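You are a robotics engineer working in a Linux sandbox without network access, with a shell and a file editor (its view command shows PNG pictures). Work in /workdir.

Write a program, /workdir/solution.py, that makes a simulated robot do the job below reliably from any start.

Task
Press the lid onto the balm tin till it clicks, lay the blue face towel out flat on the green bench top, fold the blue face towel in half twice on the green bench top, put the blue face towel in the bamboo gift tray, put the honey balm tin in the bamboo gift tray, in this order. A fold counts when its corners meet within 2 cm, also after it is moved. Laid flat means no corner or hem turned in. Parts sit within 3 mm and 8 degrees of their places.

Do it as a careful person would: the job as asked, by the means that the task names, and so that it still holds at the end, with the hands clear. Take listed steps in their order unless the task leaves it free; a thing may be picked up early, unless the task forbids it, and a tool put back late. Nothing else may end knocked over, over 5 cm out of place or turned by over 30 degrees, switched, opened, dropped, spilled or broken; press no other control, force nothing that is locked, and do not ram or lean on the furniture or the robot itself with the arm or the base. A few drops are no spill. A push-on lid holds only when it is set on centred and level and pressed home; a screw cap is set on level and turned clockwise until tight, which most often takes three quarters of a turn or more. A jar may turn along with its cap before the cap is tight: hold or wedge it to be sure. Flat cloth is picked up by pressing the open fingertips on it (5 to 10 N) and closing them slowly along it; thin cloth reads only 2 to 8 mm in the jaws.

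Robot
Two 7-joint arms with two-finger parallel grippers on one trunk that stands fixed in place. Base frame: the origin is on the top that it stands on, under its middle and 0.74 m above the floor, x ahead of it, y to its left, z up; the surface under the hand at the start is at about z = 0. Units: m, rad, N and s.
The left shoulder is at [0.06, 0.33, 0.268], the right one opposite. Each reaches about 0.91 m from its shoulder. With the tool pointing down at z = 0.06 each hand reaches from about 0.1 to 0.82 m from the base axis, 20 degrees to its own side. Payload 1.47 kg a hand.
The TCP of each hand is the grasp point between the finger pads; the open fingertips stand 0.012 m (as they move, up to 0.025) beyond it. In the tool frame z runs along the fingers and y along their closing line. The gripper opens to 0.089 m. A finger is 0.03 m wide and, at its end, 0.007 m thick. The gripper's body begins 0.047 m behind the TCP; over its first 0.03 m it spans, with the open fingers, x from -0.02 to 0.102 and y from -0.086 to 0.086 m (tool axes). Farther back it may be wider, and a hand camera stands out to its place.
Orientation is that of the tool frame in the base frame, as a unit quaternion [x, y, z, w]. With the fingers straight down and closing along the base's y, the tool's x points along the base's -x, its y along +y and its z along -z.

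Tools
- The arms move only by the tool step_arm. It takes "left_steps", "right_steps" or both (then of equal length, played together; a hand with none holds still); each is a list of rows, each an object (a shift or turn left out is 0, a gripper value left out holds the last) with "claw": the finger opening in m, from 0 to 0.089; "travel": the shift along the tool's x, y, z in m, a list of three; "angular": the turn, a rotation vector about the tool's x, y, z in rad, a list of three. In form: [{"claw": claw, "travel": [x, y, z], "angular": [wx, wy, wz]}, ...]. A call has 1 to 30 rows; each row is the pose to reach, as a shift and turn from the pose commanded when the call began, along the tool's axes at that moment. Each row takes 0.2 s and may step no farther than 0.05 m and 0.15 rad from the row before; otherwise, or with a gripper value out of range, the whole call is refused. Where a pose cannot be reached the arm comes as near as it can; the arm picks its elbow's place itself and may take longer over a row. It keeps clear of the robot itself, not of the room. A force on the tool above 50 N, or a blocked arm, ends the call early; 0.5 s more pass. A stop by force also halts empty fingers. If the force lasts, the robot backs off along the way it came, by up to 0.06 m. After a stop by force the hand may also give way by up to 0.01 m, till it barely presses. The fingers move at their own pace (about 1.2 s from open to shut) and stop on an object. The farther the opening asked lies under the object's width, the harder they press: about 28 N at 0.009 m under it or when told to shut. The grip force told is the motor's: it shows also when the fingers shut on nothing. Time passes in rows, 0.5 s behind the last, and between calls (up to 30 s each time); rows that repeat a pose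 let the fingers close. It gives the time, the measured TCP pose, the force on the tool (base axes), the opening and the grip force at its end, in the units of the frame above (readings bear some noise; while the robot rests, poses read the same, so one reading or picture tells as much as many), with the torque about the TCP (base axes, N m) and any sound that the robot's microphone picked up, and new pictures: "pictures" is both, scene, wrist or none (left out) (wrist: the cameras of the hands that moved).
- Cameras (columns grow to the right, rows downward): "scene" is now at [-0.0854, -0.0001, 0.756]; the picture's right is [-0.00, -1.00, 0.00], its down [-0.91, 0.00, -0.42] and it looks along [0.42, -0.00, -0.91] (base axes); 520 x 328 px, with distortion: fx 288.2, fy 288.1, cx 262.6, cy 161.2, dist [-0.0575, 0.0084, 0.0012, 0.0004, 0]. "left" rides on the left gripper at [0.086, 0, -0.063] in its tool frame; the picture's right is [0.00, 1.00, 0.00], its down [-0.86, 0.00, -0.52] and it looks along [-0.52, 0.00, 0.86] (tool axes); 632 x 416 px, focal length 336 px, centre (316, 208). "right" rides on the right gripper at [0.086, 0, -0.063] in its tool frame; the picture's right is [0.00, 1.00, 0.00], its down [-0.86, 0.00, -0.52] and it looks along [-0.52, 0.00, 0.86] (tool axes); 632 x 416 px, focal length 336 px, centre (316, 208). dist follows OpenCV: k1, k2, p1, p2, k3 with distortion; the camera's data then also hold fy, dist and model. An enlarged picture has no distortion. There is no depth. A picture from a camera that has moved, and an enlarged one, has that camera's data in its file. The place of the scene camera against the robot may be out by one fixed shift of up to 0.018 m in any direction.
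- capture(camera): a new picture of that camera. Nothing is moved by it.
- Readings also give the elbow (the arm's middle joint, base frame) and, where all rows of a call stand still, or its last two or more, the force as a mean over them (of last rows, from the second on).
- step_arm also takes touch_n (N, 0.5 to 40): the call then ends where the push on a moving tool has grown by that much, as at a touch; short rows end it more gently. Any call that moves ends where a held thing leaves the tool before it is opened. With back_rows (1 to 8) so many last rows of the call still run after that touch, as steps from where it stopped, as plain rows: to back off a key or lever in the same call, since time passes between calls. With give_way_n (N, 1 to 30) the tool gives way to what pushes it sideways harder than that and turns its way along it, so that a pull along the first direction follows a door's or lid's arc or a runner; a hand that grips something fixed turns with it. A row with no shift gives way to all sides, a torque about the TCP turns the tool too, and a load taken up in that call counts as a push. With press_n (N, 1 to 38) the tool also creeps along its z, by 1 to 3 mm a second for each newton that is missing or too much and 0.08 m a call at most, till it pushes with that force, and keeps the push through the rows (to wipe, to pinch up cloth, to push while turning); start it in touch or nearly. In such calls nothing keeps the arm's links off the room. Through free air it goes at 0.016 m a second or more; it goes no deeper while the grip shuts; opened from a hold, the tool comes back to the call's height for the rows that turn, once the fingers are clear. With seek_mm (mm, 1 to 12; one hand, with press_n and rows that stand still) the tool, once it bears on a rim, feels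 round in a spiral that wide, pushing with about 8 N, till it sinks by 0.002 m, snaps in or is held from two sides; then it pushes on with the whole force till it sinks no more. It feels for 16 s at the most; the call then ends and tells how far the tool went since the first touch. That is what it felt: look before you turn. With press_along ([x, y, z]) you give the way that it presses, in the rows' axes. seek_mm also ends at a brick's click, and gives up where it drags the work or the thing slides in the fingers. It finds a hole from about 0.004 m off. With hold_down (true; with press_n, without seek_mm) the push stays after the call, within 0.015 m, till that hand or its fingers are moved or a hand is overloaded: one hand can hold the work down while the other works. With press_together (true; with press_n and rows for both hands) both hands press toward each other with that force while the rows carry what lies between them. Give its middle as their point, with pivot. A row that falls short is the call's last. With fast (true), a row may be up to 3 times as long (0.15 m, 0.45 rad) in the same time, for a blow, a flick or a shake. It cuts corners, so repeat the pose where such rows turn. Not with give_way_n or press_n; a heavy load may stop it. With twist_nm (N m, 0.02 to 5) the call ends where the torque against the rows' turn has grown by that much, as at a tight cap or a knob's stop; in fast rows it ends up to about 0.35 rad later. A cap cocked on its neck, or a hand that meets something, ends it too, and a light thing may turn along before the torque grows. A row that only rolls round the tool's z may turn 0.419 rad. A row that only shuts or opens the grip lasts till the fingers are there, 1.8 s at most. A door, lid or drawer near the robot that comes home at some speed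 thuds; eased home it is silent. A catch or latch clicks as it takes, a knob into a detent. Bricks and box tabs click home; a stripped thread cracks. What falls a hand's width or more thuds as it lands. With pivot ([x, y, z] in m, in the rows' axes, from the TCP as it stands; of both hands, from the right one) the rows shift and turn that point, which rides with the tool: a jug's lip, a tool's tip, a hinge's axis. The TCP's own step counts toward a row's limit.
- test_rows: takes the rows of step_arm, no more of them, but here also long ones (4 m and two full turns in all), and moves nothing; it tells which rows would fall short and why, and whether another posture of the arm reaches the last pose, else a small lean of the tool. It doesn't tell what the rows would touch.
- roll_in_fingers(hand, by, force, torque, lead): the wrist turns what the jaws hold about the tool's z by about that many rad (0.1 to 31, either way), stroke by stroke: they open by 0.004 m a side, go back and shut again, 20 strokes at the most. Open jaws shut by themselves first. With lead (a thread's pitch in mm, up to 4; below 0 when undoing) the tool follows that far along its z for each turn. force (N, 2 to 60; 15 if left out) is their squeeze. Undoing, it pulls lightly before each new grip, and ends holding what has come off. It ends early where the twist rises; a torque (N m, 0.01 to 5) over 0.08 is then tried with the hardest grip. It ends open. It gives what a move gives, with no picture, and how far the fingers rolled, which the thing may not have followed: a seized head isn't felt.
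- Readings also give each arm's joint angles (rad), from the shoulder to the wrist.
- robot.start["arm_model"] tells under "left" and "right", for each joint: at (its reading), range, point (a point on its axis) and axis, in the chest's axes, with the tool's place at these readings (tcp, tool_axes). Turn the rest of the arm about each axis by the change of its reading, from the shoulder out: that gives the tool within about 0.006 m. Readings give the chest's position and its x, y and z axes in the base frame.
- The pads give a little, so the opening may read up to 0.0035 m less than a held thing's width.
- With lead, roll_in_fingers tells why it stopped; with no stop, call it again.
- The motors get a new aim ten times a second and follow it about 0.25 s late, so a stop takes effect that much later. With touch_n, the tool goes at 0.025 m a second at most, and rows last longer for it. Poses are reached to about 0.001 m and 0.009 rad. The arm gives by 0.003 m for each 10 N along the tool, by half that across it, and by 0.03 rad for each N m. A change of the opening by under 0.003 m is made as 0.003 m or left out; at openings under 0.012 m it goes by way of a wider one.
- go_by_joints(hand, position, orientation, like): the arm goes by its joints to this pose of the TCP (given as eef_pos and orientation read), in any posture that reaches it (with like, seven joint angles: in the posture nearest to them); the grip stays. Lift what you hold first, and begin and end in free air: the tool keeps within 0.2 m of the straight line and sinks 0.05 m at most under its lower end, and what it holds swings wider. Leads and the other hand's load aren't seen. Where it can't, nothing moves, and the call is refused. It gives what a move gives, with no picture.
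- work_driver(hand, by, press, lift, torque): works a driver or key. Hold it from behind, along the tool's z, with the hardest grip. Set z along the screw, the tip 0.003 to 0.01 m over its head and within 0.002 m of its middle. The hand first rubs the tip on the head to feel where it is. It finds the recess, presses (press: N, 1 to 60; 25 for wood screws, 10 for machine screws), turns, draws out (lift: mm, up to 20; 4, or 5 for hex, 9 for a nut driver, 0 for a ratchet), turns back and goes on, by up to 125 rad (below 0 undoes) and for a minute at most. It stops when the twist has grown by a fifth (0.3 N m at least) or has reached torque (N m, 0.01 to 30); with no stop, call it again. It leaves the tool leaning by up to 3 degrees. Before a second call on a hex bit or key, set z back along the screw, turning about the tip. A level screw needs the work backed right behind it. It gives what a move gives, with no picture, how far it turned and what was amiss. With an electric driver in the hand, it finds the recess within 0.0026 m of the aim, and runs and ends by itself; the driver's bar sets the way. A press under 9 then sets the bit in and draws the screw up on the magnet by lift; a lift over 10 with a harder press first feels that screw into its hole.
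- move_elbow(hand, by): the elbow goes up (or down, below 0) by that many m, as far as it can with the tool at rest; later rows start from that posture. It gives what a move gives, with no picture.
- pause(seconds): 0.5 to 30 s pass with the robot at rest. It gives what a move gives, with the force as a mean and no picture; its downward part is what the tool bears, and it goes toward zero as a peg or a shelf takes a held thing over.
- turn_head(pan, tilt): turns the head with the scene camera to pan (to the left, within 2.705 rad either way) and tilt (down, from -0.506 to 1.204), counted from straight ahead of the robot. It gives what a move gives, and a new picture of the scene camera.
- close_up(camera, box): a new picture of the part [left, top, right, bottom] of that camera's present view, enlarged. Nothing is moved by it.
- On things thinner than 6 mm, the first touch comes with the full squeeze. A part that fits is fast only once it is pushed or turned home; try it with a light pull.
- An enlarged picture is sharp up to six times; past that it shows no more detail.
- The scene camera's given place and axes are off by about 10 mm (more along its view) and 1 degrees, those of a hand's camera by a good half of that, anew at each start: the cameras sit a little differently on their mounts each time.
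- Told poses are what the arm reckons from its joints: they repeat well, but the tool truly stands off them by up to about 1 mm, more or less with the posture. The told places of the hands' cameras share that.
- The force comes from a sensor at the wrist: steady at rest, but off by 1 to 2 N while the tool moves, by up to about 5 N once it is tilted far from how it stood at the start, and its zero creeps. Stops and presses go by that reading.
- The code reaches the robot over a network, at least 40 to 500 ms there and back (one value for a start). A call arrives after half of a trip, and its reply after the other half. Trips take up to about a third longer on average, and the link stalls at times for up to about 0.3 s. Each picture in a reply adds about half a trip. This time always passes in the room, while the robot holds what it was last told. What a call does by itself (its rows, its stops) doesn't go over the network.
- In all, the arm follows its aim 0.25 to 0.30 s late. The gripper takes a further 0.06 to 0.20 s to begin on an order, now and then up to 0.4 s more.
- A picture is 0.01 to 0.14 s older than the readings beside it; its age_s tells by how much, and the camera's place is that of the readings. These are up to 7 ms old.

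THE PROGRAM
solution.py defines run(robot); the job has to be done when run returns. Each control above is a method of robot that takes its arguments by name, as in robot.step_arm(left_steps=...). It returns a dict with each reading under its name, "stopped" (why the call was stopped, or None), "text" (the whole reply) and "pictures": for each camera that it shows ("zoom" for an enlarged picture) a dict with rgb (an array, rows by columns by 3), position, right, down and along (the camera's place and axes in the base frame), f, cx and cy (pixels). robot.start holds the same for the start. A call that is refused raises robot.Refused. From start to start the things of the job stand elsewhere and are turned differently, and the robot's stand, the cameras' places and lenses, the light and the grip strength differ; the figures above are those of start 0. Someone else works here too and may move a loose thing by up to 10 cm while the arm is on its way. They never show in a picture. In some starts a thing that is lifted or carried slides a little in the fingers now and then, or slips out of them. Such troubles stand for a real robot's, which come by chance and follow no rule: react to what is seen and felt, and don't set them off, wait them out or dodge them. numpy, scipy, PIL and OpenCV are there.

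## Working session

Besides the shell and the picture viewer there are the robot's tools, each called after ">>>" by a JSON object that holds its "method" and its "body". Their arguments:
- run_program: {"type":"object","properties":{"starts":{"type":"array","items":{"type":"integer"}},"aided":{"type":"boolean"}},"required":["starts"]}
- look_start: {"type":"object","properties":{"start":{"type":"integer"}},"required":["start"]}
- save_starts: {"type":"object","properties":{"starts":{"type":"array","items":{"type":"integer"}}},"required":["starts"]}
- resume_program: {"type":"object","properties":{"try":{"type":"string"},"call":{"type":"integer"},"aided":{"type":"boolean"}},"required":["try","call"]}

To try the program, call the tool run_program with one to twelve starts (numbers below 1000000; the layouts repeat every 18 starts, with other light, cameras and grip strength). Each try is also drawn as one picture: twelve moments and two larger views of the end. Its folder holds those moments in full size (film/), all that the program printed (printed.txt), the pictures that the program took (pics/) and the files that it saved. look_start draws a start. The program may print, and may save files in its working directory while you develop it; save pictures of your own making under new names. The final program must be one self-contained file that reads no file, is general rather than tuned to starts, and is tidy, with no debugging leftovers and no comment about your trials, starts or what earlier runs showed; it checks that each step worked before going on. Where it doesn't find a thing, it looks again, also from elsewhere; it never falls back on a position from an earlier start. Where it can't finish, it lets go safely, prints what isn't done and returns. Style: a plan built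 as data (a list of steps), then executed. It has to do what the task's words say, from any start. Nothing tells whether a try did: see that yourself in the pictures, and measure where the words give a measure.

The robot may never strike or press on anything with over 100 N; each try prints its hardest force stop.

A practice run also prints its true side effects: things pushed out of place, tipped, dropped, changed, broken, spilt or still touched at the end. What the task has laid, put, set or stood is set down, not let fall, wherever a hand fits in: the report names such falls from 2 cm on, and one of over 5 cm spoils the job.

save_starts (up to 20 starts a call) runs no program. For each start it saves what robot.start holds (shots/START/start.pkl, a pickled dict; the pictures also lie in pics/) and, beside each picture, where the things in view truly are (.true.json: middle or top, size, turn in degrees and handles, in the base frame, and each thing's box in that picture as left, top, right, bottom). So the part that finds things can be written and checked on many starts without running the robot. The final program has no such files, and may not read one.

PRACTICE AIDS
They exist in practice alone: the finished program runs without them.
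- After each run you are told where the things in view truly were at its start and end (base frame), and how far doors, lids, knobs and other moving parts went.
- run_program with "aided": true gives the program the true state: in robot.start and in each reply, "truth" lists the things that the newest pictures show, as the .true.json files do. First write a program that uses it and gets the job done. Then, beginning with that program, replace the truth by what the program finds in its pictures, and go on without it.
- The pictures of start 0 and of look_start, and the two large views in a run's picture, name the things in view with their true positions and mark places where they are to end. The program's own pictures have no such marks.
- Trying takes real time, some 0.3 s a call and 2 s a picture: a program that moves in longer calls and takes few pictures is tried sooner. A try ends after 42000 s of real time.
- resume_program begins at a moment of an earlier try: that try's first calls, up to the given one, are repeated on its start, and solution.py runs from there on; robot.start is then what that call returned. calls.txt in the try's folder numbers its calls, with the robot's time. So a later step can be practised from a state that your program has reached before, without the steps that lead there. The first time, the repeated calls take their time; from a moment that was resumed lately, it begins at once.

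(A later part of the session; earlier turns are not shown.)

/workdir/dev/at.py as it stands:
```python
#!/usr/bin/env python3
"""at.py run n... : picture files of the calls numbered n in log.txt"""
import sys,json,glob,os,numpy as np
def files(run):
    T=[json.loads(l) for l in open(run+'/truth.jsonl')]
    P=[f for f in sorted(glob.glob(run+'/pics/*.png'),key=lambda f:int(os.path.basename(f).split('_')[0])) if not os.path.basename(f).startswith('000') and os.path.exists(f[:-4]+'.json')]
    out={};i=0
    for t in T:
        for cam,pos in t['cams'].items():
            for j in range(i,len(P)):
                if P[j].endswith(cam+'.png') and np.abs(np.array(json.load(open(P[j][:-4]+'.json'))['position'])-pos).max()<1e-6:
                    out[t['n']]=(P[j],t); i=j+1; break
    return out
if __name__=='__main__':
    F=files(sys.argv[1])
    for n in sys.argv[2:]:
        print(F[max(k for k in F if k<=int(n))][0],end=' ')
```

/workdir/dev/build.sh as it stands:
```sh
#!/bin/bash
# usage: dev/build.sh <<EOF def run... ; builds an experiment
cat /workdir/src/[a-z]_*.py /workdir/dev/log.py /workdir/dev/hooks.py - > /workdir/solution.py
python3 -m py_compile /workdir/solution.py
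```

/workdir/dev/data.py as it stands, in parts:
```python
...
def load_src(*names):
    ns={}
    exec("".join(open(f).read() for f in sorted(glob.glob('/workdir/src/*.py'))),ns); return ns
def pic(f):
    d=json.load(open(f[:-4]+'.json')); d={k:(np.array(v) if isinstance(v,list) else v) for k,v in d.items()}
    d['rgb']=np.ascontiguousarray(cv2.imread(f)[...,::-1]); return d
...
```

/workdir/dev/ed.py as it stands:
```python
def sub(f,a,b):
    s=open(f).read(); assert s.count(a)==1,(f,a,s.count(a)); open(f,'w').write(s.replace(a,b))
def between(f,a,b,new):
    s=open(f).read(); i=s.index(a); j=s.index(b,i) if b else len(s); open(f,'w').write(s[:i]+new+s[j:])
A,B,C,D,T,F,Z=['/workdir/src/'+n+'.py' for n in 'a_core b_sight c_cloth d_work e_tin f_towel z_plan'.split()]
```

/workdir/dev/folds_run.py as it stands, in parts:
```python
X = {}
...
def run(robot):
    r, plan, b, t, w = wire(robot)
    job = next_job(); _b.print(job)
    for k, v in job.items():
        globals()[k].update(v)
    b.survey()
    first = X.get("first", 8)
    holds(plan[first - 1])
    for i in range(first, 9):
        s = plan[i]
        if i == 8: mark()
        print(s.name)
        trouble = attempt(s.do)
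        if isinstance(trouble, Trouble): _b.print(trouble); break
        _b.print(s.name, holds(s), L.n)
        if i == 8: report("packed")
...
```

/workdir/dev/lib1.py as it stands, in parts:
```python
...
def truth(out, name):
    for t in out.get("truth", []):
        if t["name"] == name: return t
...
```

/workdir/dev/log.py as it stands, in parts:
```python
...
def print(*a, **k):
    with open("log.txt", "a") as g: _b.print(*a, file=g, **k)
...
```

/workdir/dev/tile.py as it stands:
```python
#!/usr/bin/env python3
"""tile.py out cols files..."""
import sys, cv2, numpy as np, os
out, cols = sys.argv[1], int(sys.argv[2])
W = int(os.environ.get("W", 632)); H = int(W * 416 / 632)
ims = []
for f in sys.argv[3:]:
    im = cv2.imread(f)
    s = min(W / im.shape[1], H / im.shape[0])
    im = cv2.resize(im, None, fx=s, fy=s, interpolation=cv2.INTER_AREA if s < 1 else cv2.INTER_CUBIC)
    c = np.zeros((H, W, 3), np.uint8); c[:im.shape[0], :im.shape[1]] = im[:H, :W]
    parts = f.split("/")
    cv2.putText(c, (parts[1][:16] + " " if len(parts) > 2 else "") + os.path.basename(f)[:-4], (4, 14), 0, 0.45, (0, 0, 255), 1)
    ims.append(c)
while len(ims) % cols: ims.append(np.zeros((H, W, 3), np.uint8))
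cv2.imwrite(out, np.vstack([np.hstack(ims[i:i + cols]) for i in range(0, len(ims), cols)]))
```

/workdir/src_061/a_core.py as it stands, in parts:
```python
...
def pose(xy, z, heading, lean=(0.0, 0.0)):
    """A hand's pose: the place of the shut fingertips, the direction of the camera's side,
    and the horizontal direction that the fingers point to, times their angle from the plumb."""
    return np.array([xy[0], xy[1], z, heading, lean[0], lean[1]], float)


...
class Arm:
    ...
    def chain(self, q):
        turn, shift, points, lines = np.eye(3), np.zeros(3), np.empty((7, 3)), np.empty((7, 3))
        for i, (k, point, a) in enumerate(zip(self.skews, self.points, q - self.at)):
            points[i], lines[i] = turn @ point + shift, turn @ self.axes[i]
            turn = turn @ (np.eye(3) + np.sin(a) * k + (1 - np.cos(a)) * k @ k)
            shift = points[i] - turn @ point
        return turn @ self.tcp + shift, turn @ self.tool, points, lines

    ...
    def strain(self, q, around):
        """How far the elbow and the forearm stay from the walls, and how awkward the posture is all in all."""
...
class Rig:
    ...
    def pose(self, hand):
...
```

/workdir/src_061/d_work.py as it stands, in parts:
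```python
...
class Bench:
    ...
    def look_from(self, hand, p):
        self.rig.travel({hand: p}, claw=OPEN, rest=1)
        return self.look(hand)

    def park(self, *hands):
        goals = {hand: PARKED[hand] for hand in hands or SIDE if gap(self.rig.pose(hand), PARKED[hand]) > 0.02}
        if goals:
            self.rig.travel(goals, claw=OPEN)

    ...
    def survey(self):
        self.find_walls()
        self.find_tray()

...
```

```bash
cd /workdir; python3 - <<'EOF'
import sys; sys.path.insert(0,'/workdir/dev')
from data import *
ns=load_src()
p=pic('/workdir/runs/062_start126/pics/158_right.png')
v=ns['View'](p,ns['mount_error'](ns['find_fingertips'](p)),None); print('tint taken',v.tint)
EOF
python3 - <<'EOF'
exec(open('/workdir/dev/ed.py').read())
sub('/workdir/dev/folds_run.py','''    b.survey()
    first = X.get("first", 8)
''','''    first = X.get("first", 8)
    if first == 6: b.park("left"); b.look_from("right", pose((0.26, -0.33), 0.16, -0.9))
    b.survey()
''')
EOF
dev/build.sh < dev/folds_run.py; echo 'dict(X=dict(first=6))' > dev/queue.txt
```

```text
tint taken [-0.11278528  0.03619668]
```

>>> {"method": "resume_program", "body": {"try": "061_start126", "call": 122, "aided": true}}

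```text
start 126: the program ran to its end; ended at 402 s after 83 calls; force stops 0; side effects: none; picture: runs/063_start126/film.png
truly, at the start (base frame, m): balm tin lid middle [0.208, 0.346, 0.013], turned -105.0 degrees; blue face towel middle [0.337, -0.326, 0.02], its own corners [[0.337, -0.219, 0.017], [0.42, -0.267, 0.003], [0.398, -0.281, 0.028], [0.184, -0.374, 0.004]], 27% lying open; green bench top top [0.314, 0.005, 0.0], turned -90.0 degrees; bamboo gift tray inside top [0.465, 0.284, 0.005], turned -8.0 degrees; honey balm tin middle [0.287, 0.231, 0.022], turned 96.0 degrees; bamboo gift tray middle [0.465, 0.284, 0.014], turned -8.0 degrees; balm board middle [0.257, 0.3, 0.005], turned -90.0 degrees
truly, at the end (base frame, m): balm tin lid middle [0.308, 0.458, 0.022], turned -119.0 degrees; blue face towel middle [0.467, 0.266, 0.018], its own corners [[0.533, 0.175, 0.033], [0.529, 0.165, 0.024], [0.531, 0.163, 0.016], [0.529, 0.166, 0.008]], 24% lying open; green bench top top [0.314, 0.005, 0.0], turned -90.0 degrees; bamboo gift tray inside top [0.465, 0.284, 0.005], turned -8.0 degrees; honey balm tin middle [0.308, 0.458, 0.013], turned 163.0 degrees; bamboo gift tray middle [0.465, 0.284, 0.014], turned -8.0 degrees; balm board middle [0.256, 0.312, 0.005], turned -90.0 degrees
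{'X': {'first': 6}}
fold the towel in half True 39
fold the towel in half again False 56
[57] before   bottom moved (  0   0) (  0   0  3) (  0  -6 11) ( -1  -4 18) ( -1   2 28) max 8 w 88.9 Fz 0.2 top 39
[71] pinched  bottom moved (  0   2) (  0   0  3) (  1  -6 11) (  0  -3 18) ( -1   5 28) max 11 w 19.6 Fz 10.3 top 49
[74] arrived  bottom moved (-72 546) (  0   0  8) (  1  -3 16) (  0  -1 24) (  3   7 33) max 10 w 17.5 Fz 0.6 top 64
[80] eased    bottom moved (-73 545) (  0   0  8) (  2  -3 16) (  0  -1 24) (  4   9 33) max 12 w 85.1 Fz 0.0 top 41
put the towel in the tray True 82
[83] packed   bottom moved (-73 545) (  0   0  8) (  2  -3 16) (  0  -1 24) (  4   9 33) max 12 w 88.9 Fz 0.0 top 41
```

```bash
cd /workdir; grep -h "lies_in\|pinched\|sight\|grips\|OWN lies" runs/063_start126/log.txt | cut -c1-250; W=520 dev/tile.py v/a.png 3 $(dev/at.py runs/063_start126 56 64 69 71 73 74 79 80 82); cat runs/063_start126/calls.txt | sed -n 174,182p
```

```text
[21] t=291.0 real=40 lies_in 1 True quad [ 0.292  0.021  0.587  0.028  0.608 -0.376  0.314 -0.391] sides [0.295 0.405 0.295 0.413] stray 0.0058 spread 0.997
   OWN lies1 [[0.593, 0.029, 0.009], [0.296, 0.025, 0.006], [0.319, -0.393, 0.003], [0.609, -0.383, 0.005]] open 1.0 top 0.01 max h 514 3d 514
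   sight left [0.292 0.021] -> [0.297 0.022] [-90.   2.]
   OWN sight [[0.593, 0.029, 0.009], [0.296, 0.025, 0.006], [0.319, -0.393, 0.003], [0.609, -0.383, 0.005]] open 1.0 top 0.01 max h 514 3d 514
   sight right [ 0.314 -0.391] -> [ 0.319 -0.393] [ 5. 96.]
   OWN sight [[0.593, 0.029, 0.009], [0.296, 0.025, 0.006], [0.319, -0.393, 0.003], [0.609, -0.383, 0.005]] open 1.0 top 0.01 max h 514 3d 514
   grips {'left': ([0.309, 0.002, 0.0, -1.518, 0.087, 0.0], 0.038), 'right': ([0.329, -0.371, 0.0, 1.624, 0.086, 0.01], 0.038)}
[29] t=306.9 real=82 pinched | l [ 0.31   0.     0.004 -1.518  0.091 -0.003] F[0.4, -1.4, 7.4] w=0.0049 g=13.5 | r [ 0.332 -0.372  0.003  1.63   0.1    0.007] F[2.1, 0.5, 6.3] w=0.0049 g=22.2
   OWN pinched [[0.577, 0.035, 0.009], [0.308, 0.014, 0.029], [0.332, -0.393, 0.003], [0.601, -0.382, 0.006]] open 0.97 top 0.029 max h 493 3d 493
   sight left [0.572 0.027] -> [0.579 0.035] [-174.  -84.]
   OWN sight [[0.578, 0.034, 0.009], [0.513, 0.016, 0.062], [0.528, -0.386, 0.035], [0.6, -0.382, 0.006]] open 0.57 top 0.062 max h 423 3d 424
   sight right [ 0.593 -0.377] -> [ 0.601 -0.384] [ 93. 175.]
   OWN sight [[0.578, 0.034, 0.009], [0.513, 0.016, 0.062], [0.528, -0.386, 0.035], [0.6, -0.382, 0.006]] open 0.57 top 0.062 max h 423 3d 424
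[39] t=326.8 real=141 lies_in 2 True quad [ 0.434  0.026  0.578  0.03   0.603 -0.389  0.459 -0.389] sides [0.145 0.42  0.145 0.416] stray 0.0043 spread 0.501
   OWN lies2 [[0.578, 0.034, 0.007], [0.582, 0.025, 0.012], [0.6, -0.388, 0.016], [0.601, -0.382, 0.004]] open 0.51 top 0.023 max h 423 3d 423
   sight right [0.578 0.03 ] -> [0.58  0.036] [-176.  -85.]
   OWN sight [[0.578, 0.034, 0.007], [0.582, 0.025, 0.012], [0.6, -0.388, 0.016], [0.601, -0.382, 0.004]] open 0.51 top 0.023 max h 423 3d 423
   grips {'right': ([0.536, 0.018, 0.0, 0.03, 0.01, -0.135], 0.046)}
[47] t=341.3 real=189 pinched | r [ 0.538  0.003  0.004  0.028  0.018 -0.269] F[-1.4, -0.9, 7.9] w=0.0084 g=21.3
   OWN pinched [[0.573, 0.02, 0.008], [0.578, 0.012, 0.034], [0.601, -0.384, 0.016], [0.602, -0.378, 0.004]] open 0.5 top 0.035 max h 405 3d 405
   sight right [ 0.603 -0.389] -> [ 0.605 -0.385] [  92. -179.]
   OWN sight [[0.59, -0.324, 0.046], [0.595, -0.348, 0.062], [0.601, -0.385, 0.015], [0.602, -0.379, 0.004]] open 0.26 top 0.066 max h 62 3d 70
[56] t=356.5 real=259 lies_in 4 False quad [ 0.445 -0.186  0.596 -0.177  0.602 -0.385  0.455 -0.386] sides [0.151 0.208 0.147 0.201] stray 0.0043 spread 0.251
   OWN lies4 [[0.601, -0.377, 0.028], [0.601, -0.383, 0.018], [0.602, -0.385, 0.011], [0.602, -0.379, 0.003]] open 0.26 top 0.039 max h 8 3d 25
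   sight left [ 0.596 -0.177] -> [ 0.598 -0.176] [-178.  -87.]
   OWN sight [[0.601, -0.377, 0.028], [0.601, -0.383, 0.018], [0.602, -0.385, 0.011], [0.602, -0.379, 0.003]] open 0.26 top 0.039 max h 8 3d 25
   grips {'left': ([0.54, -0.215, 0.0, 0.055, 0.03, -0.129], 0.088)}
[70] t=381.3 real=343 pinched | l [ 0.543 -0.248  0.009  0.051  0.049 -0.33 ] F[2.0, -3.5, 10.3] w=0.0196 g=20.9
   OWN pinched [[0.601, -0.372, 0.028], [0.602, -0.38, 0.018], [0.603, -0.383, 0.011], [0.602, -0.377, 0.003]] open 0.21 top 0.049 max h 11 3d 26
174 349.7 s capture
175 351.2 s step_arm
176 352.6 s step_arm
177 356.5 s step_arm
178 356.7 s capture
179 357.2 s capture
180 359.7 s step_arm
181 362.3 s step_arm
182 362.6 s capture
```

View /workdir/v/a.png

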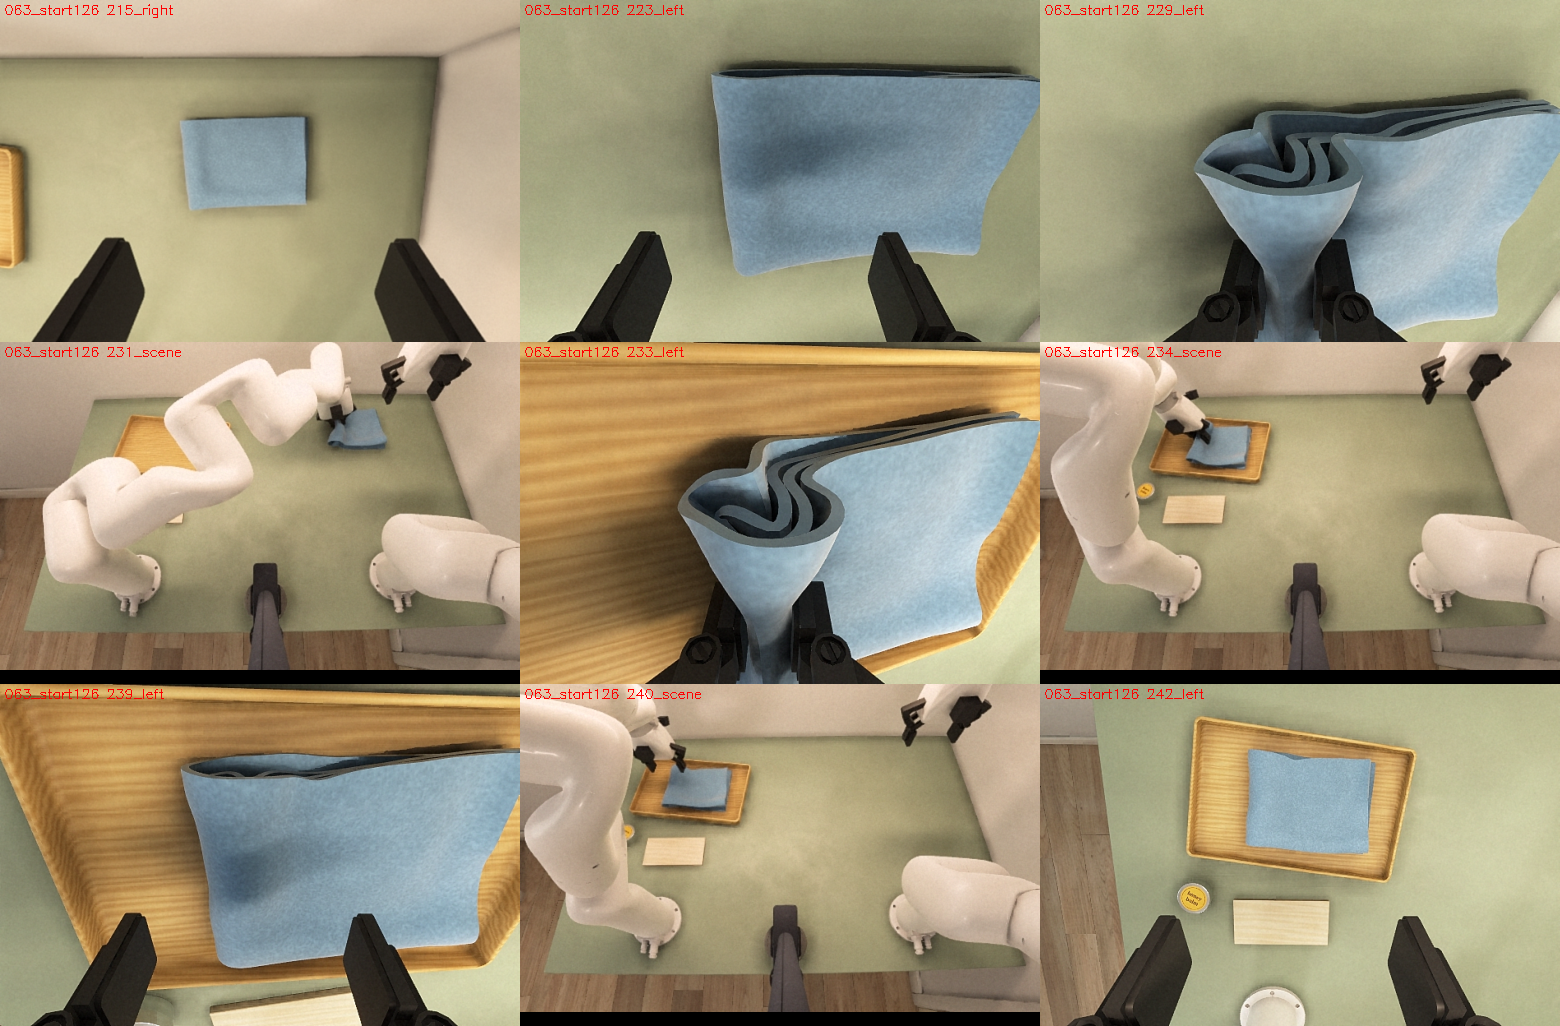

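```bash
cd /workdir
sed -n '/^lay the towel/,$p' runs/061_start152/log.txt | cut -c1-240 | head -60; sed -n '/^stand/,$p' runs/061_start137/log.txt | cut -c1-200
```

```text
lay the towel out flat
   sight right [ 0.425 -0.312] -> [ 0.429 -0.334] [ 125. -159.]
[87] t=171.8 real=163  | r [ 0.389 -0.316  0.085  0.124 -0.002  0.006] F[-0.3, -0.3, -0.2] w=0.08 g=0.1
   OWN sight [[0.267, -0.212, 0.003], [0.364, -0.243, 0.003], [0.333, -0.261, 0.011], [0.166, -0.358, 0.014]] open 0.26 top 0.061 max h 229 3d 229
   grips {'right': ([0.396, -0.324, 0.0, -0.291, 0.0, -0.0], 0.08)}
[93] t=180.8 real=203 pinched | r [ 0.398 -0.325  0.005 -0.295  0.003 -0.006] F[0.3, -1.9, 5.1] w=0.012 g=25.8
   OWN pinched [[0.264, -0.211, 0.003], [0.36, -0.232, 0.003], [0.375, -0.274, 0.008], [0.186, -0.381, 0.01]] open 0.25 top 0.057 max h 229 3d 229
   [96] go_by_joints  []
   [97] go_by_joints  []
   [98] go_by_joints  []
   sight left [ 0.236 -0.184] -> [ 0.237 -0.168] [-114.  -52.]
[107] t=220.9 real=462  | l [ 0.247 -0.217  0.085 -1.257 -0.001 -0.002] F[0.4, -0.5, 0.0] w=0.0648 g=0.1
   OWN sight [[0.242, -0.183, 0.019], [0.326, -0.426, 0.005], [0.344, -0.474, 0.107], [0.258, -0.3, 0.004]] open 0.27 top 0.148 max h 308 3d 321
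   grips {'left': ([0.242, -0.203, 0.0, -1.449, 0.0, -0.0], 0.065)}
[114] t=231.1 real=530 pinched | l [ 0.24  -0.205  0.    -1.446 -0.002  0.001] F[-1.9, 0.0, 7.3] w=0.004 g=28.1
   OWN pinched [[0.238, -0.187, 0.031], [0.327, -0.423, 0.004], [0.344, -0.473, 0.107], [0.255, -0.301, 0.005]] open 0.25 top 0.148 max h 305 3d 314
[118] t=242.9 real=601 releasing | l [ 0.453 -0.133  0.016 -1.574  0.004 -0.001] F[0.5, -1.0, -0.3] w=0.004 g=28.2 | r [ 0.451 -0.498  0.014 -1.574 -0.    -0.003] F[-0.1, 0.8, -0.1] w=0.0108 g=22.2
   OWN releasing [[0.452, -0.115, 0.047], [0.348, -0.35, 0.003], [0.485, -0.452, 0.014], [0.225, -0.395, 0.036]] open 0.39 top 0.057 max h 360 3d 361
[123] t=255.0 real=643 lies_in 1 False quad [ 0.46  -0.171  0.486 -0.309  0.503 -0.55   0.225 -0.427] sides [0.14  0.241 0.303 0.348] stray 0.0437 spread 0.451
   OWN lies1 [[0.428, -0.144, 0.022], [0.357, -0.372, 0.003], [0.511, -0.441, 0.016], [0.23, -0.426, 0.028]] open 0.44 top 0.035 max h 345 3d 345
lay the towel out flat
   hem [ 0.429 -0.141] [ 0.217 -0.434] 0.362 edge 0.028
   hem [ 0.429 -0.141] [ 0.494 -0.555] 0.420 edge 0.080
   sight left [ 0.429 -0.141] -> [ 0.422 -0.128] [-88. -52.]
[125] t=261.4 real=648  | l [ 0.443 -0.173  0.085 -1.414 -0.004  0.001] F[0.7, -0.4, -0.1] w=0.0648 g=0.0
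   OWN sight [[0.428, -0.144, 0.022], [0.357, -0.372, 0.003], [0.511, -0.441, 0.016], [0.23, -0.426, 0.028]] open 0.44 top 0.035 max h 345 3d 345
   sight right [ 0.494 -0.555] -> [ 0.484 -0.555] [ 84. 122.]
[126] t=261.4 real=648  | r [ 0.493 -0.534  0.084 -1.414 -0.087  0.019] F[-0.2, -0.3, -0.3] w=0.0376 g=0.0
   OWN sight [[0.428, -0.144, 0.022], [0.357, -0.372, 0.003], [0.511, -0.441, 0.016], [0.23, -0.426, 0.028]] open 0.44 top 0.035 max h 345 3d 345
   grips {'left': ([0.434, -0.161, 0.0, -1.426, 0.0, -0.0], 0.065), 'right': ([0.476, -0.521, 0.0, -1.426, 0.0, -0.0], 0.065)}
   [129] step_arm stopped in row 4 (left hand): the held thing left the tool; the commanded pose is now the measured one []
[131] t=270.6 real=686 pinched | l [ 0.435 -0.163  0.    -1.428  0.    -0.   ] F[-2.0, 2.0, 7.1] w=0.0044 g=27.9 | r [ 0.478 -0.523  0.006 -1.429  0.002 -0.004] F[-2.0, -0.3, 7.4] w=0.0112 g=28.3
   OWN pinched [[0.432, -0.145, 0.022], [0.363, -0.385, 0.003], [0.504, -0.452, 0.015], [0.241, -0.458, 0.023]] open 0.42 top 0.044 max h 367 3d 367
[135] t=280.7 real=758 releasing | l [ 0.476 -0.12   0.017 -1.564  0.    -0.   ] F[0.4, -1.4, -0.4] w=0.004 g=27.9 | r [ 0.477 -0.508  0.018 -1.572  0.003 -0.   ] F[-0.3, 1.2, -0.8] w=0.0108 g=26.9
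   OWN releasing [[0.476, -0.102, 0.039], [0.383, -0.339, 0.003], [0.504, -0.438, 0.023], [0.257, -0.386, 0.009]] open 0.38 top 0.057 max h 359 3d 360
[140] t=292.2 real=786 lies_in 1 False quad [ 0.503 -0.17   0.506 -0.206  0.517 -0.547  0.254 -0.402] sides [0.036 0.342 0.301 0.341] stray 0.0553 spread 0.427
   OWN lies1 [[0.471, -0.127, 0.02], [0.382, -0.34, 0.003], [0.524, -0.443, 0.015], [0.257, -0.386, 0.01]] open 0.42 top 0.034 max h 336 3d 336
lay the towel out flat
   hem [ 0.474 -0.123] [ 0.512 -0.552] 0.431 edge 0.104
   sight left [ 0.474 -0.123] -> [ 0.467 -0.108] [-94. -59.]
[142] t=298.2 real=791  | l [ 0.48  -0.158  0.084 -1.484  0.002 -0.004] F[0.7, -0.3, -0.2] w=0.0648 g=0.2
   OWN sight [[0.471, -0.127, 0.02], [0.382, -0.34, 0.003], [0.524, -0.443, 0.015], [0.257, -0.386, 0.01]] open 0.42 top 0.034 max h 336 3d 336
   sight right [ 0.512 -0.552] -> [ 0.509 -0.543] [ 97. 148.]
[143] t=298.2 real=792  | r [ 0.498 -0.519  0.084 -1.484 -0.003 -0.   ] F[-0.1, -0.1, -0.1] w=0.0648 g=0.1
   OWN sight [[0.471, -0.127, 0.02], [0.382, -0.34, 0.003], [0.524, -0.443, 0.015], [0.257, -0.386, 0.01]] open 0.42 top 0.034 max h 336 3d 336
   grips {'left': ([0.475, -0.142, 0.0, -1.474, 0.0, -0.0], 0.065), 'right': ([0.49, -0.513, 0.0, -1.474, 0.0, -0.0], 0.065)}
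   [146] step_arm stopped in row 4 (left hand): the held thing left the tool; the commanded pose is now the measured one []
[148] t=307.4 real=831 pinched | l [ 0.476 -0.145  0.    -1.468  0.002 -0.004] F[0.0, -0.5, 6.5] w=0.0044 g=28.1 | r [ 0.49  -0.516  0.004 -1.477 -0.009  0.008] F[-1.4, -1.3, 6.6] w=0.0128 g=27.6
   OWN pinched [[0.475, -0.126, 0.021], [0.381, -0.346, 0.003], [0.52, -0.455, 0.014], [0.262, -0.404, 0.011]] open 0.4 top 0.042 max h 350 3d 350
[152] t=318.4 real=896 releasing | l [ 0.48  -0.123  0.021 -1.574  0.006  0.003] F[0.2, -0.6, -0.6] w=0.0044 g=27.8 | r [ 0.476 -0.508  0.017 -1.574 -0.006  0.006] F[-0.6, 0.5, -0.4] w=0.0112 g=24.2
   OWN releasing [[0.48, -0.104, 0.042], [0.375, -0.332, 0.003], [0.505, -0.448, 0.019], [0.256, -0.385, 0.01]] open 0.38 top 0.054 max h 359 3d 361
[157] t=330.6 real=919 lies_in 1 False quad [ 0.504 -0.16   0.963 -9.83   0.517 -0.538  0.248 -0.405] sides [9.681 9.303 0.3   0.354] stray 9.2959 spread 0.429
   OWN lies1 [[0.474, -0.115, 0.021], [0.375, -0.332, 0.003], [0.521, -0.44, 0.017], [0.256, -0.385, 0.008]] open 0.43 top 0.031 max h 347 3d 347
lay the towel out flat
   hem [ 0.476 -0.111] [ 0.254 -0.385] 0.353 edge 0.013
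   hem [ 0.476 -0.111] [ 0.515 -0.55 ] 0.441 edge 0.038
   sight left [ 0.476 -0.111] -> [ 0.469 -0.099] [-93. -58.]
[159] t=336.4 real=924  | l [ 0.485 -0.145  0.086 -1.479  0.    -0.   ] F[0.5, -0.2, -0.6] w=0.0644 g=0.1
   OWN sight [[0.474, -0.115, 0.021], [0.375, -0.332, 0.003], [0.521, -0.44, 0.017], [0.256, -0.385, 0.008]] open 0.43 top 0.031 max h 347 3d 347
   sight right [ 0.515 -0.55 ] -> [ 0.516 -0.543] [ 95. 152.]
stand the tin on the bench
[15] t=29.8 real=25 sight tin [0.252 0.223 0.031] [0.043 0.009]
      honey balm tin [0.252, 0.222, 0.022] tilt 0
[30] t=59.0 real=53 sight tin [0.315 0.452 0.021] [0.026 0.009]
      honey balm tin [0.315, 0.452, 0.013] tilt 0
set the lid on the tin
[32] t=62.2 real=57 sight lid [0.198 0.346 0.016] [0.234 0.011]
      balm tin lid [0.2, 0.346, 0.012] tilt 13
  trouble: the left hand holds neither tin nor lid
  trouble: the lid is out of reach
[41] t=76.8 real=69 sight tin [0.314 0.452 0.021] [0.016 0.008]
      honey balm tin [0.315, 0.452, 0.013] tilt 0
set the lid on the tin
  trouble: the lid is out of reach
  trouble: the lid is out of reach
[44] t=80.9 real=72 sight tin [0.314 0.452 0.021] [0.017 0.003]
      honey balm tin [0.315, 0.452, 0.013] tilt 0
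set the lid on the tin
  trouble: the lid is out of reach
  trouble: the lid is out of reach
[47] t=85.1 real=76 sight tin [0.314 0.452 0.021] [0.016 0.002]
      honey balm tin [0.315, 0.452, 0.013] tilt 0
   OWN end [[0.429, -0.239, 0.017], [0.511, -0.291, 0.003], [0.494, -0.311, 0.015], [0.277, -0.379, 0.003]] open 0.26 top 0.059 max h 250 3d 250
UNDONE ['set the lid on the tin', 'press the lid till it clicks', "set the tin out of the towel's way", 'lay the towel out flat', 'fold the towel in half', 'fold the towel in half again', 'put the tow
```

```bash
cd /workdir; python3 - <<'EOF'
import json
for s in (137,126,129):
    print('==',s)
    for l in open(f'/workdir/runs/061_start{s}/truth.jsonl'):
        t=json.loads(l)
        if t['n']>48: break
        for x in t['truth']:
            if x['name']=='balm tin lid': print(t['n'],x['centre'],x.get('tilt'),list(t['cams']))
    for l in open(f'/workdir/runs/061_start{s}/state.jsonl'):
        t=json.loads(l)
        if 31<=t['n']<=42: print('  ',t['n'],t['name'],t['opts'] if t['name']=='step_arm' else '',t['rows'],(t['stopped'] or '')[:40],t['state']['left_eef_pos'],t['state']['left_width'],t['state']['left_wrist_force'])
EOF
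W=520 dev/tile.py v/a.png 3 $(dev/at.py runs/061_start137 32 38 39 ) $(dev/at.py runs/061_start126 32 38 39)
```

```text
== 137
8 [0.2, 0.346, 0.012] 13 ['right']
11 [0.2, 0.346, 0.012] 13 ['left']
13 [0.2, 0.346, 0.012] 13 ['left']
15 [0.2, 0.346, 0.012] 13 ['left']
30 [0.2, 0.346, 0.012] 13 ['left']
32 [0.2, 0.346, 0.012] 13 ['left']
39 [0.165, 0.306, 0.006] 0 ['left']
41 [0.165, 0.306, 0.006] 0 ['left']
44 [0.165, 0.306, 0.006] 0 ['left']
47 [0.165, 0.306, 0.006] 0 ['left']
48 [0.165, 0.306, 0.006] 0 ['scene']
   31 step_arm {} 9  [0.2286, 0.3497, 0.1233] 0.0888 [-0.2, -0.7, 0.5]
   33 step_arm {} 4  [0.2047, 0.3456, 0.048] 0.074 [0.0, -0.5, 0.4]
   34 step_arm {'touch_n': 3} 5  [0.1984, 0.3462, 0.031] 0.074 [0.0, -0.5, 0.8]
   35 step_arm {} 1  [0.1987, 0.3462, 0.0319] 0.03 [0.1, -0.3, 4.5]
   36 step_arm {} 3  [0.1974, 0.346, 0.1416] 0.03 [0.2, -0.5, 0.3]
   37 step_arm {} 1  [0.1975, 0.346, 0.1421] 0.0888 [-0.1, -0.7, 0.5]
   38 step_arm {} 9  [0.2317, 0.345, 0.1255] 0.0888 [-0.3, -0.9, 0.7]
   40 step_arm {} 9  [0.3139, 0.4523, 0.1325] 0.0888 [-0.2, 0.2, -0.1]
   42 step_arm {} 1  [0.314, 0.4522, 0.1326] 0.0888 [-0.2, 0.2, 0.0]
== 126
8 [0.208, 0.346, 0.013] 16 ['right']
11 [0.208, 0.346, 0.013] 16 ['left']
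13 [0.208, 0.346, 0.013] 16 ['left']
15 [0.208, 0.346, 0.013] 16 ['left']
30 [0.208, 0.346, 0.013] 16 ['left']
32 [0.208, 0.346, 0.013] 16 ['left']
39 [0.159, 0.409, 0.006] 0 ['left']
41 [0.159, 0.409, 0.006] 0 ['left']
43 [0.159, 0.409, 0.006] 0 ['left']
45 [0.159, 0.409, 0.006] 0 ['left']
   31 step_arm {} 9  [0.238, 0.3549, 0.1319] 0.0889 [0.2, -0.1, 0.1]
   33 step_arm {} 3  [0.2145, 0.3477, 0.0528] 0.0738 [0.2, 0.0, 0.1]
   34 step_arm {'touch_n': 3} 5  [0.2086, 0.3476, 0.035] 0.0738 [0.1, -0.1, 0.3]
   35 step_arm {} 1  [0.2102, 0.3475, 0.0371] 0.0297 [0.0, -0.4, 6.3]
   36 step_arm {} 3  [0.2085, 0.3468, 0.1415] 0.0297 [0.4, 0.1, 0.1]
   37 step_arm {} 1  [0.2084, 0.3467, 0.1413] 0.0889 [0.3, 0.0, -0.2]
   38 step_arm {} 9  [0.2371, 0.3503, 0.1306] 0.0889 [0.2, -0.3, 0.2]
   40 step_arm {} 9  [0.1894, 0.4343, 0.1192] 0.0889 [0.4, -0.2, 0.1]
   42 step_arm {} 9  [0.3079, 0.4588, 0.1345] 0.0889 [0.3, -0.2, 0.1]
== 129
7 [0.151, 0.538, 0.006] 0 ['right']
11 [0.151, 0.538, 0.006] 0 ['left']
13 [0.151, 0.538, 0.006] 0 ['left']
15 [0.151, 0.538, 0.006] 0 ['left']
17 [0.151, 0.538, 0.006] 0 ['left']
34 [0.151, 0.538, 0.006] 0 ['left']
36 [0.151, 0.538, 0.006] 0 ['left']
43 [0.122, 0.624, 0.006] 0 ['left']
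45 [0.122, 0.624, 0.006] 0 ['left']
   31 step_arm {} 1  [0.2701, 0.5507, 0.0298] 0.0503 [-0.2, -0.1, 0.5]
   32 step_arm {} 1  [0.2701, 0.5507, 0.0297] 0.0803 [-0.1, 0.0, -0.1]
   33 step_arm {} 11  [0.27, 0.552, 0.1379] 0.0889 [0.1, 0.0, -0.2]
   35 step_arm {} 9  [0.1506, 0.5358, 0.1236] 0.0889 [-0.1, -0.2, -0.3]
   37 step_arm {} 7  [0.1521, 0.5387, 0.0436] 0.0741 [-1.0, 0.0, -0.3]
   38 step_arm {'touch_n': 3} 5  [0.1524, 0.5381, 0.0244] 0.0741 [0.0, -0.3, -0.4]
   39 step_arm {} 1  [0.1523, 0.5382, 0.0252] 0.0296 [-0.2, -0.6, -0.3]
   40 step_arm {} 3  [0.1526, 0.5374, 0.1444] 0.0296 [-0.1, 0.2, -0.1]
   41 step_arm {} 1  [0.1527, 0.5375, 0.1442] 0.0889 [0.0, 0.0, -0.1]
   42 step_arm {} 9  [0.1521, 0.5387, 0.1257] 0.0889 [-0.6, -0.4, -0.2]
```

View /workdir/v/a.png

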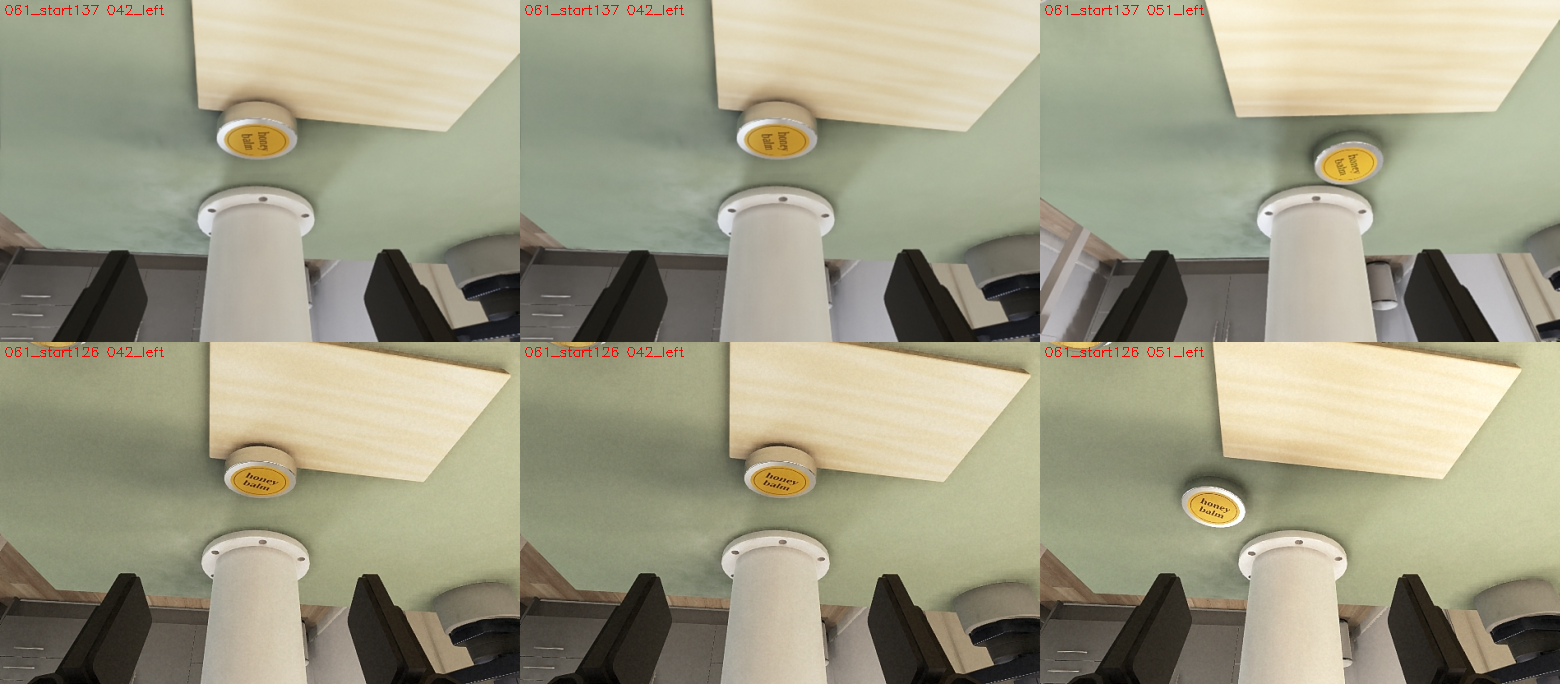

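```bash
cd /workdir; grep -n "walls" runs/061_start129/log.txt; awk '/^lay the towel/{c++} c==2' runs/061_start129/log.txt | cut -c1-330; python3 - <<'EOF'
import json,numpy as np,sys
sys.path.insert(0,'/workdir/dev')
from data import *
ns=load_src(); exec(open('/workdir/dev/log.py').read().split('import builtins')[0],ns)
np.set_printoptions(precision=3,suppress=True,linewidth=200)
arms={h:ns['Arm'](ns['_MODEL'],h) for h in ('left','right')}
for l in open('/workdir/runs/061_start129/state.jsonl'):
    t=json.loads(l)
    if 126<=t['n']<=142:
        s=t['state']; q=np.array(s['right_joint angles']); P=arms['right'].chain(q)[2]
        print(t['n'],t['name'],t['rows'],'R',s['right_eef_pos'],'q',q,'elbow',P[3],'wrist',P[4],'L',s['left_eef_pos'], 'room %.3f'%arms['right'].strain(q,ns['Surroundings'](np.array([0.69,-0.49]),np.ones(3),np.ones(3)))[0])
EOF
```

```text
8:   walls [ 0.699 -0.493] tray [0.464 0.38 ] [0.216 0.338] 6.518397331237793 zone [0.58  0.099]
lay the towel out flat
   hem [0.576 0.145] [ 0.402 -0.171] 0.361 edge 0.010
   hem [ 0.351 -0.035] [ 0.579 -0.366] 0.401 edge 0.018
   [115] go_by_joints  []
   [116] go_by_joints  []
   [118] go_by_joints  []
   [119] go_by_joints  []
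   [120] go_by_joints  []
   [121] go_by_joints  []
   [122] go_by_joints  []
   sight left [ 0.351 -0.035] -> [ 0.349 -0.037] [-51.  38.]
[124] t=254.3 real=442  | l [ 0.368 -0.048  0.085 -0.966  0.068  0.052] F[0.3, -0.4, -0.3] w=0.0378 g=0.0
   OWN sight [[0.35, -0.037, 0.004], [0.575, 0.142, 0.003], [0.401, -0.172, 0.007], [0.577, -0.37, 0.004]] open 0.59 top 0.026 max h 512 3d 512
   sight right [ 0.579 -0.366] -> [ 0.578 -0.371] [ 58. 139.]
[125] t=254.3 real=443  | r [ 0.567 -0.332  0.085  2.174  0.004 -0.   ] F[-0.3, 0.1, -0.2] w=0.0644 g=0.0
   OWN sight [[0.35, -0.037, 0.004], [0.575, 0.142, 0.003], [0.401, -0.172, 0.007], [0.577, -0.37, 0.004]] open 0.59 top 0.026 max h 512 3d 512
   grips {'left': ([0.371, -0.045, 0.0, -0.969, 0.068, 0.055], 0.038), 'right': ([0.571, -0.349, 0.0, 2.172, 0.057, 0.066], 0.038)}
   [126] go_by_joints  []
   [130] go_by_joints  []
[134] t=271.9 real=500 pinched | l [ 0.373 -0.046  0.003 -0.964  0.073  0.052] F[1.2, 1.1, 7.0] w=0.0066 g=4.0 | r [ 0.574 -0.349  0.005  2.169  0.064  0.075] F[1.4, 1.0, 6.7] w=0.0043 g=27.9
   OWN pinched [[0.362, -0.032, 0.002], [0.572, 0.142, 0.003], [0.4, -0.174, 0.006], [0.57, -0.348, 0.024]] open 0.57 top 0.027 max h 490 3d 490
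   [136] step_arm stopped in row 4 (right hand): the arm was blocked (forearm on something outside); the commanded pose is now the measured one ['the right forearm leant on something, up to 67 N']
  trouble: stopped in row 4 (right hand): the arm was blocked (forearm on something outside); the commanded pose is now the measured one
   [137] go_by_joints  []
   [138] go_by_joints  []
   [139] go_by_joints  []
   [140] go_by_joints  []
   [142] go_by_joints  []
   [144] go_by_joints  []
  trouble: an arm would come too near to a wall
   [149] go_by_joints  []
   [150] go_by_joints  []
   [158] go_by_joints  []
   [159] go_by_joints  []
[161] t=326.0 real=649 lies_in 1 False quad [ 0.294 -0.035  0.468  0.09   0.592 -0.219  0.502 -0.414] sides [0.215 0.334 0.214 0.432] stray 0.0647 spread 0.568
   OWN lies1 [[0.392, -0.004, 0.016], [0.45, 0.076, 0.003], [0.532, -0.157, 0.026], [0.488, -0.337, 0.036]] open 0.56 top 0.045 max h 415 3d 416
126 go_by_joints 0 R [0.5671, -0.3314, 0.1099] q [-2.068 -0.648  1.929  2.016  0.735  1.005 -2.681] elbow [ 0.195 -0.185  0.49 ] wrist [ 0.5   -0.295  0.356] L [0.3668, -0.049, 0.1091] room 0.119
127 step_arm 2 R [0.5668, -0.3549, 0.0835] q [-2.171 -0.63   2.007  2.075  0.846  0.908 -2.822] elbow [ 0.207 -0.2    0.492] wrist [ 0.492 -0.325  0.329] L [0.3653, -0.0497, 0.0832] room 0.091
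128 step_arm 2 R [0.5671, -0.3526, 0.0537] q [-2.218 -0.682  2.08   2.077  0.915  0.862 -2.859] elbow [ 0.22  -0.194  0.479] wrist [ 0.494 -0.32   0.299] L [0.3672, -0.0484, 0.0548] room 0.097
129 step_arm 1 R [0.5685, -0.3532, 0.0541] q [-2.232 -0.682  2.086  2.068  0.918  0.871 -2.864] elbow [ 0.222 -0.196  0.479] wrist [ 0.496 -0.322  0.3  ] L [0.367, -0.0482, 0.0543] room 0.095
130 go_by_joints 0 R [0.568, -0.3526, 0.0537] q [-2.367 -0.559  2.257  2.089  0.752  0.768 -2.765] elbow [ 0.22  -0.231  0.499] wrist [ 0.492 -0.328  0.299] L [0.3666, -0.0477, 0.0541] room 0.087
131 step_arm 8 R [0.5704, -0.3518, 0.0291] q [-2.405 -0.618  2.309  2.077  0.824  0.735 -2.81 ] elbow [ 0.233 -0.225  0.486] wrist [ 0.495 -0.324  0.275] L [0.369, -0.047, 0.0267] room 0.092
132 step_arm 4 R [0.5729, -0.3508, 0.0289] q [-2.405 -0.62   2.313  2.079  0.834  0.723 -2.815] elbow [ 0.233 -0.225  0.486] wrist [ 0.495 -0.323  0.273] L [0.3718, -0.0469, 0.0271] room 0.093
133 step_arm 1 R [0.5723, -0.3506, 0.0294] q [-2.403 -0.618  2.309  2.077  0.834  0.73  -2.813] elbow [ 0.233 -0.225  0.486] wrist [ 0.495 -0.323  0.275] L [0.3717, -0.0469, 0.0273] room 0.093
135 step_arm 4 R [0.5518, -0.3445, 0.1454] q [-2.091 -0.339  1.972  2.115  0.496  0.902 -2.546] elbow [ 0.16  -0.253  0.537] wrist [ 0.469 -0.331  0.389] L [0.3616, -0.0359, 0.1448] room 0.082
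136 step_arm 15 R [0.5168, -0.3323, 0.1929] q [-1.908  0.119  1.915  2.203 -0.093  0.93  -2.019] elbow [ 0.101 -0.363  0.561] wrist [ 0.428 -0.345  0.435] L [0.3489, -0.015, 0.1983] room -0.007
137 go_by_joints 0 R [0.5168, -0.332, 0.193] q [-2.032  0.089  2.03   2.203 -0.052  0.929 -2.051] elbow [ 0.101 -0.354  0.562] wrist [ 0.428 -0.344  0.435] L [0.3488, -0.0149, 0.1982] room 0.002
138 go_by_joints 0 R [0.5168, -0.3326, 0.193] q [-2.211  0.066  2.203  2.203 -0.017  0.929 -2.077] elbow [ 0.101 -0.346  0.562] wrist [ 0.428 -0.342  0.435] L [0.3488, -0.0149, 0.1983] room 0.009
139 go_by_joints 0 R [0.5168, -0.3326, 0.193] q [-2.365  0.056  2.353  2.203  0.     0.927 -2.091] elbow [ 0.101 -0.342  0.562] wrist [ 0.428 -0.341  0.435] L [0.3488, -0.0149, 0.1983] room 0.013
140 go_by_joints 0 R [0.517, -0.3324, 0.193] q [-2.595  0.045  2.581  2.203  0.019  0.929 -2.103] elbow [ 0.101 -0.338  0.563] wrist [ 0.428 -0.339  0.435] L [0.3488, -0.0149, 0.1983] room 0.017
141 step_arm 1 R [0.5169, -0.3323, 0.1929] q [-2.595  0.045  2.58   2.203  0.019  0.927 -2.105] elbow [ 0.101 -0.338  0.563] wrist [ 0.428 -0.34   0.435] L [0.3488, -0.0149, 0.1983] room 0.017
142 go_by_joints 0 R [0.5169, -0.3323, 0.1929] q [-2.595  0.045  2.58   2.203  0.019  0.927 -2.103] elbow [ 0.101 -0.338  0.563] wrist [ 0.428 -0.34   0.435] L [0.3488, -0.0149, 0.1983] room 0.017
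```

```bash
cd /workdir; cat dev/rounds.py; python3 dev/rounds.py runs/061_start133 runs/061_start134 runs/061_start129 2>&1 | cut -c1-220
```

```text
import sys,re,os,numpy as np
for run in sys.argv[1:]:
    f=run+'/log.txt'
    if not os.path.exists(f): continue
    out=[]; stage=''; P=None
    for l in open(f):
        if not l.startswith((' ','[')):
            stage=l.strip()
            if stage.startswith('lay the'): out.append('|')
            elif stage.startswith('fold'): out.append('|F')
        if not stage.startswith('lay the'): continue
        m=re.match(r"\s+grips \{'(\w+)': \(\[.*?\], ([\d.]+)\)(,?)",l)
        if m: kind='hem' if m[3] else ('L' if m[1]=='left' else 'top' if float(m[2])<0.045 else 'tip')
        m=re.search(r'pinched \| . \[(.*?)\].*?w=([\d.]+)',l)
        if m: P=np.array([float(x) for x in m[1].split()]); w=float(m[2])*1000
        m=re.match(r'\s+OWN pinched (\[\[.*\]\])',l)
        if m:
            d=np.linalg.norm(np.array(eval(m[1]))[:,:2]-P[:2],axis=1)
            out.append(kind if kind=='hem' else '%s%.0f%s'%(kind,w,'c'*int((d<0.05).sum())))
        if 'trouble' in l: out.append('!')
        m=re.search(r'lies_in 1 (\w+).*spread ([\d.]+)',l)
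        if m: out.append('OK' if m[1]=='True' else m[2][1:4])
    print(run[5:],' '.join(out)[:330])
061_start133 | tip14c .22 | tip8c L6c .40 | hem .36 | hem .39 | hem .43 | hem .49 | hem .56 | hem .97
061_start134 | tip12 L7c .44 | hem .42 | hem .36 | hem .43 | hem .69 | hem .99 | hem OK |F |F
061_start129 | tip7c L5c .58 | hem ! ! .56 | hem .68 | ! ! .69 | top7c L8c .42 | hem .48 | hem .71 | top7 L9cc .37
```

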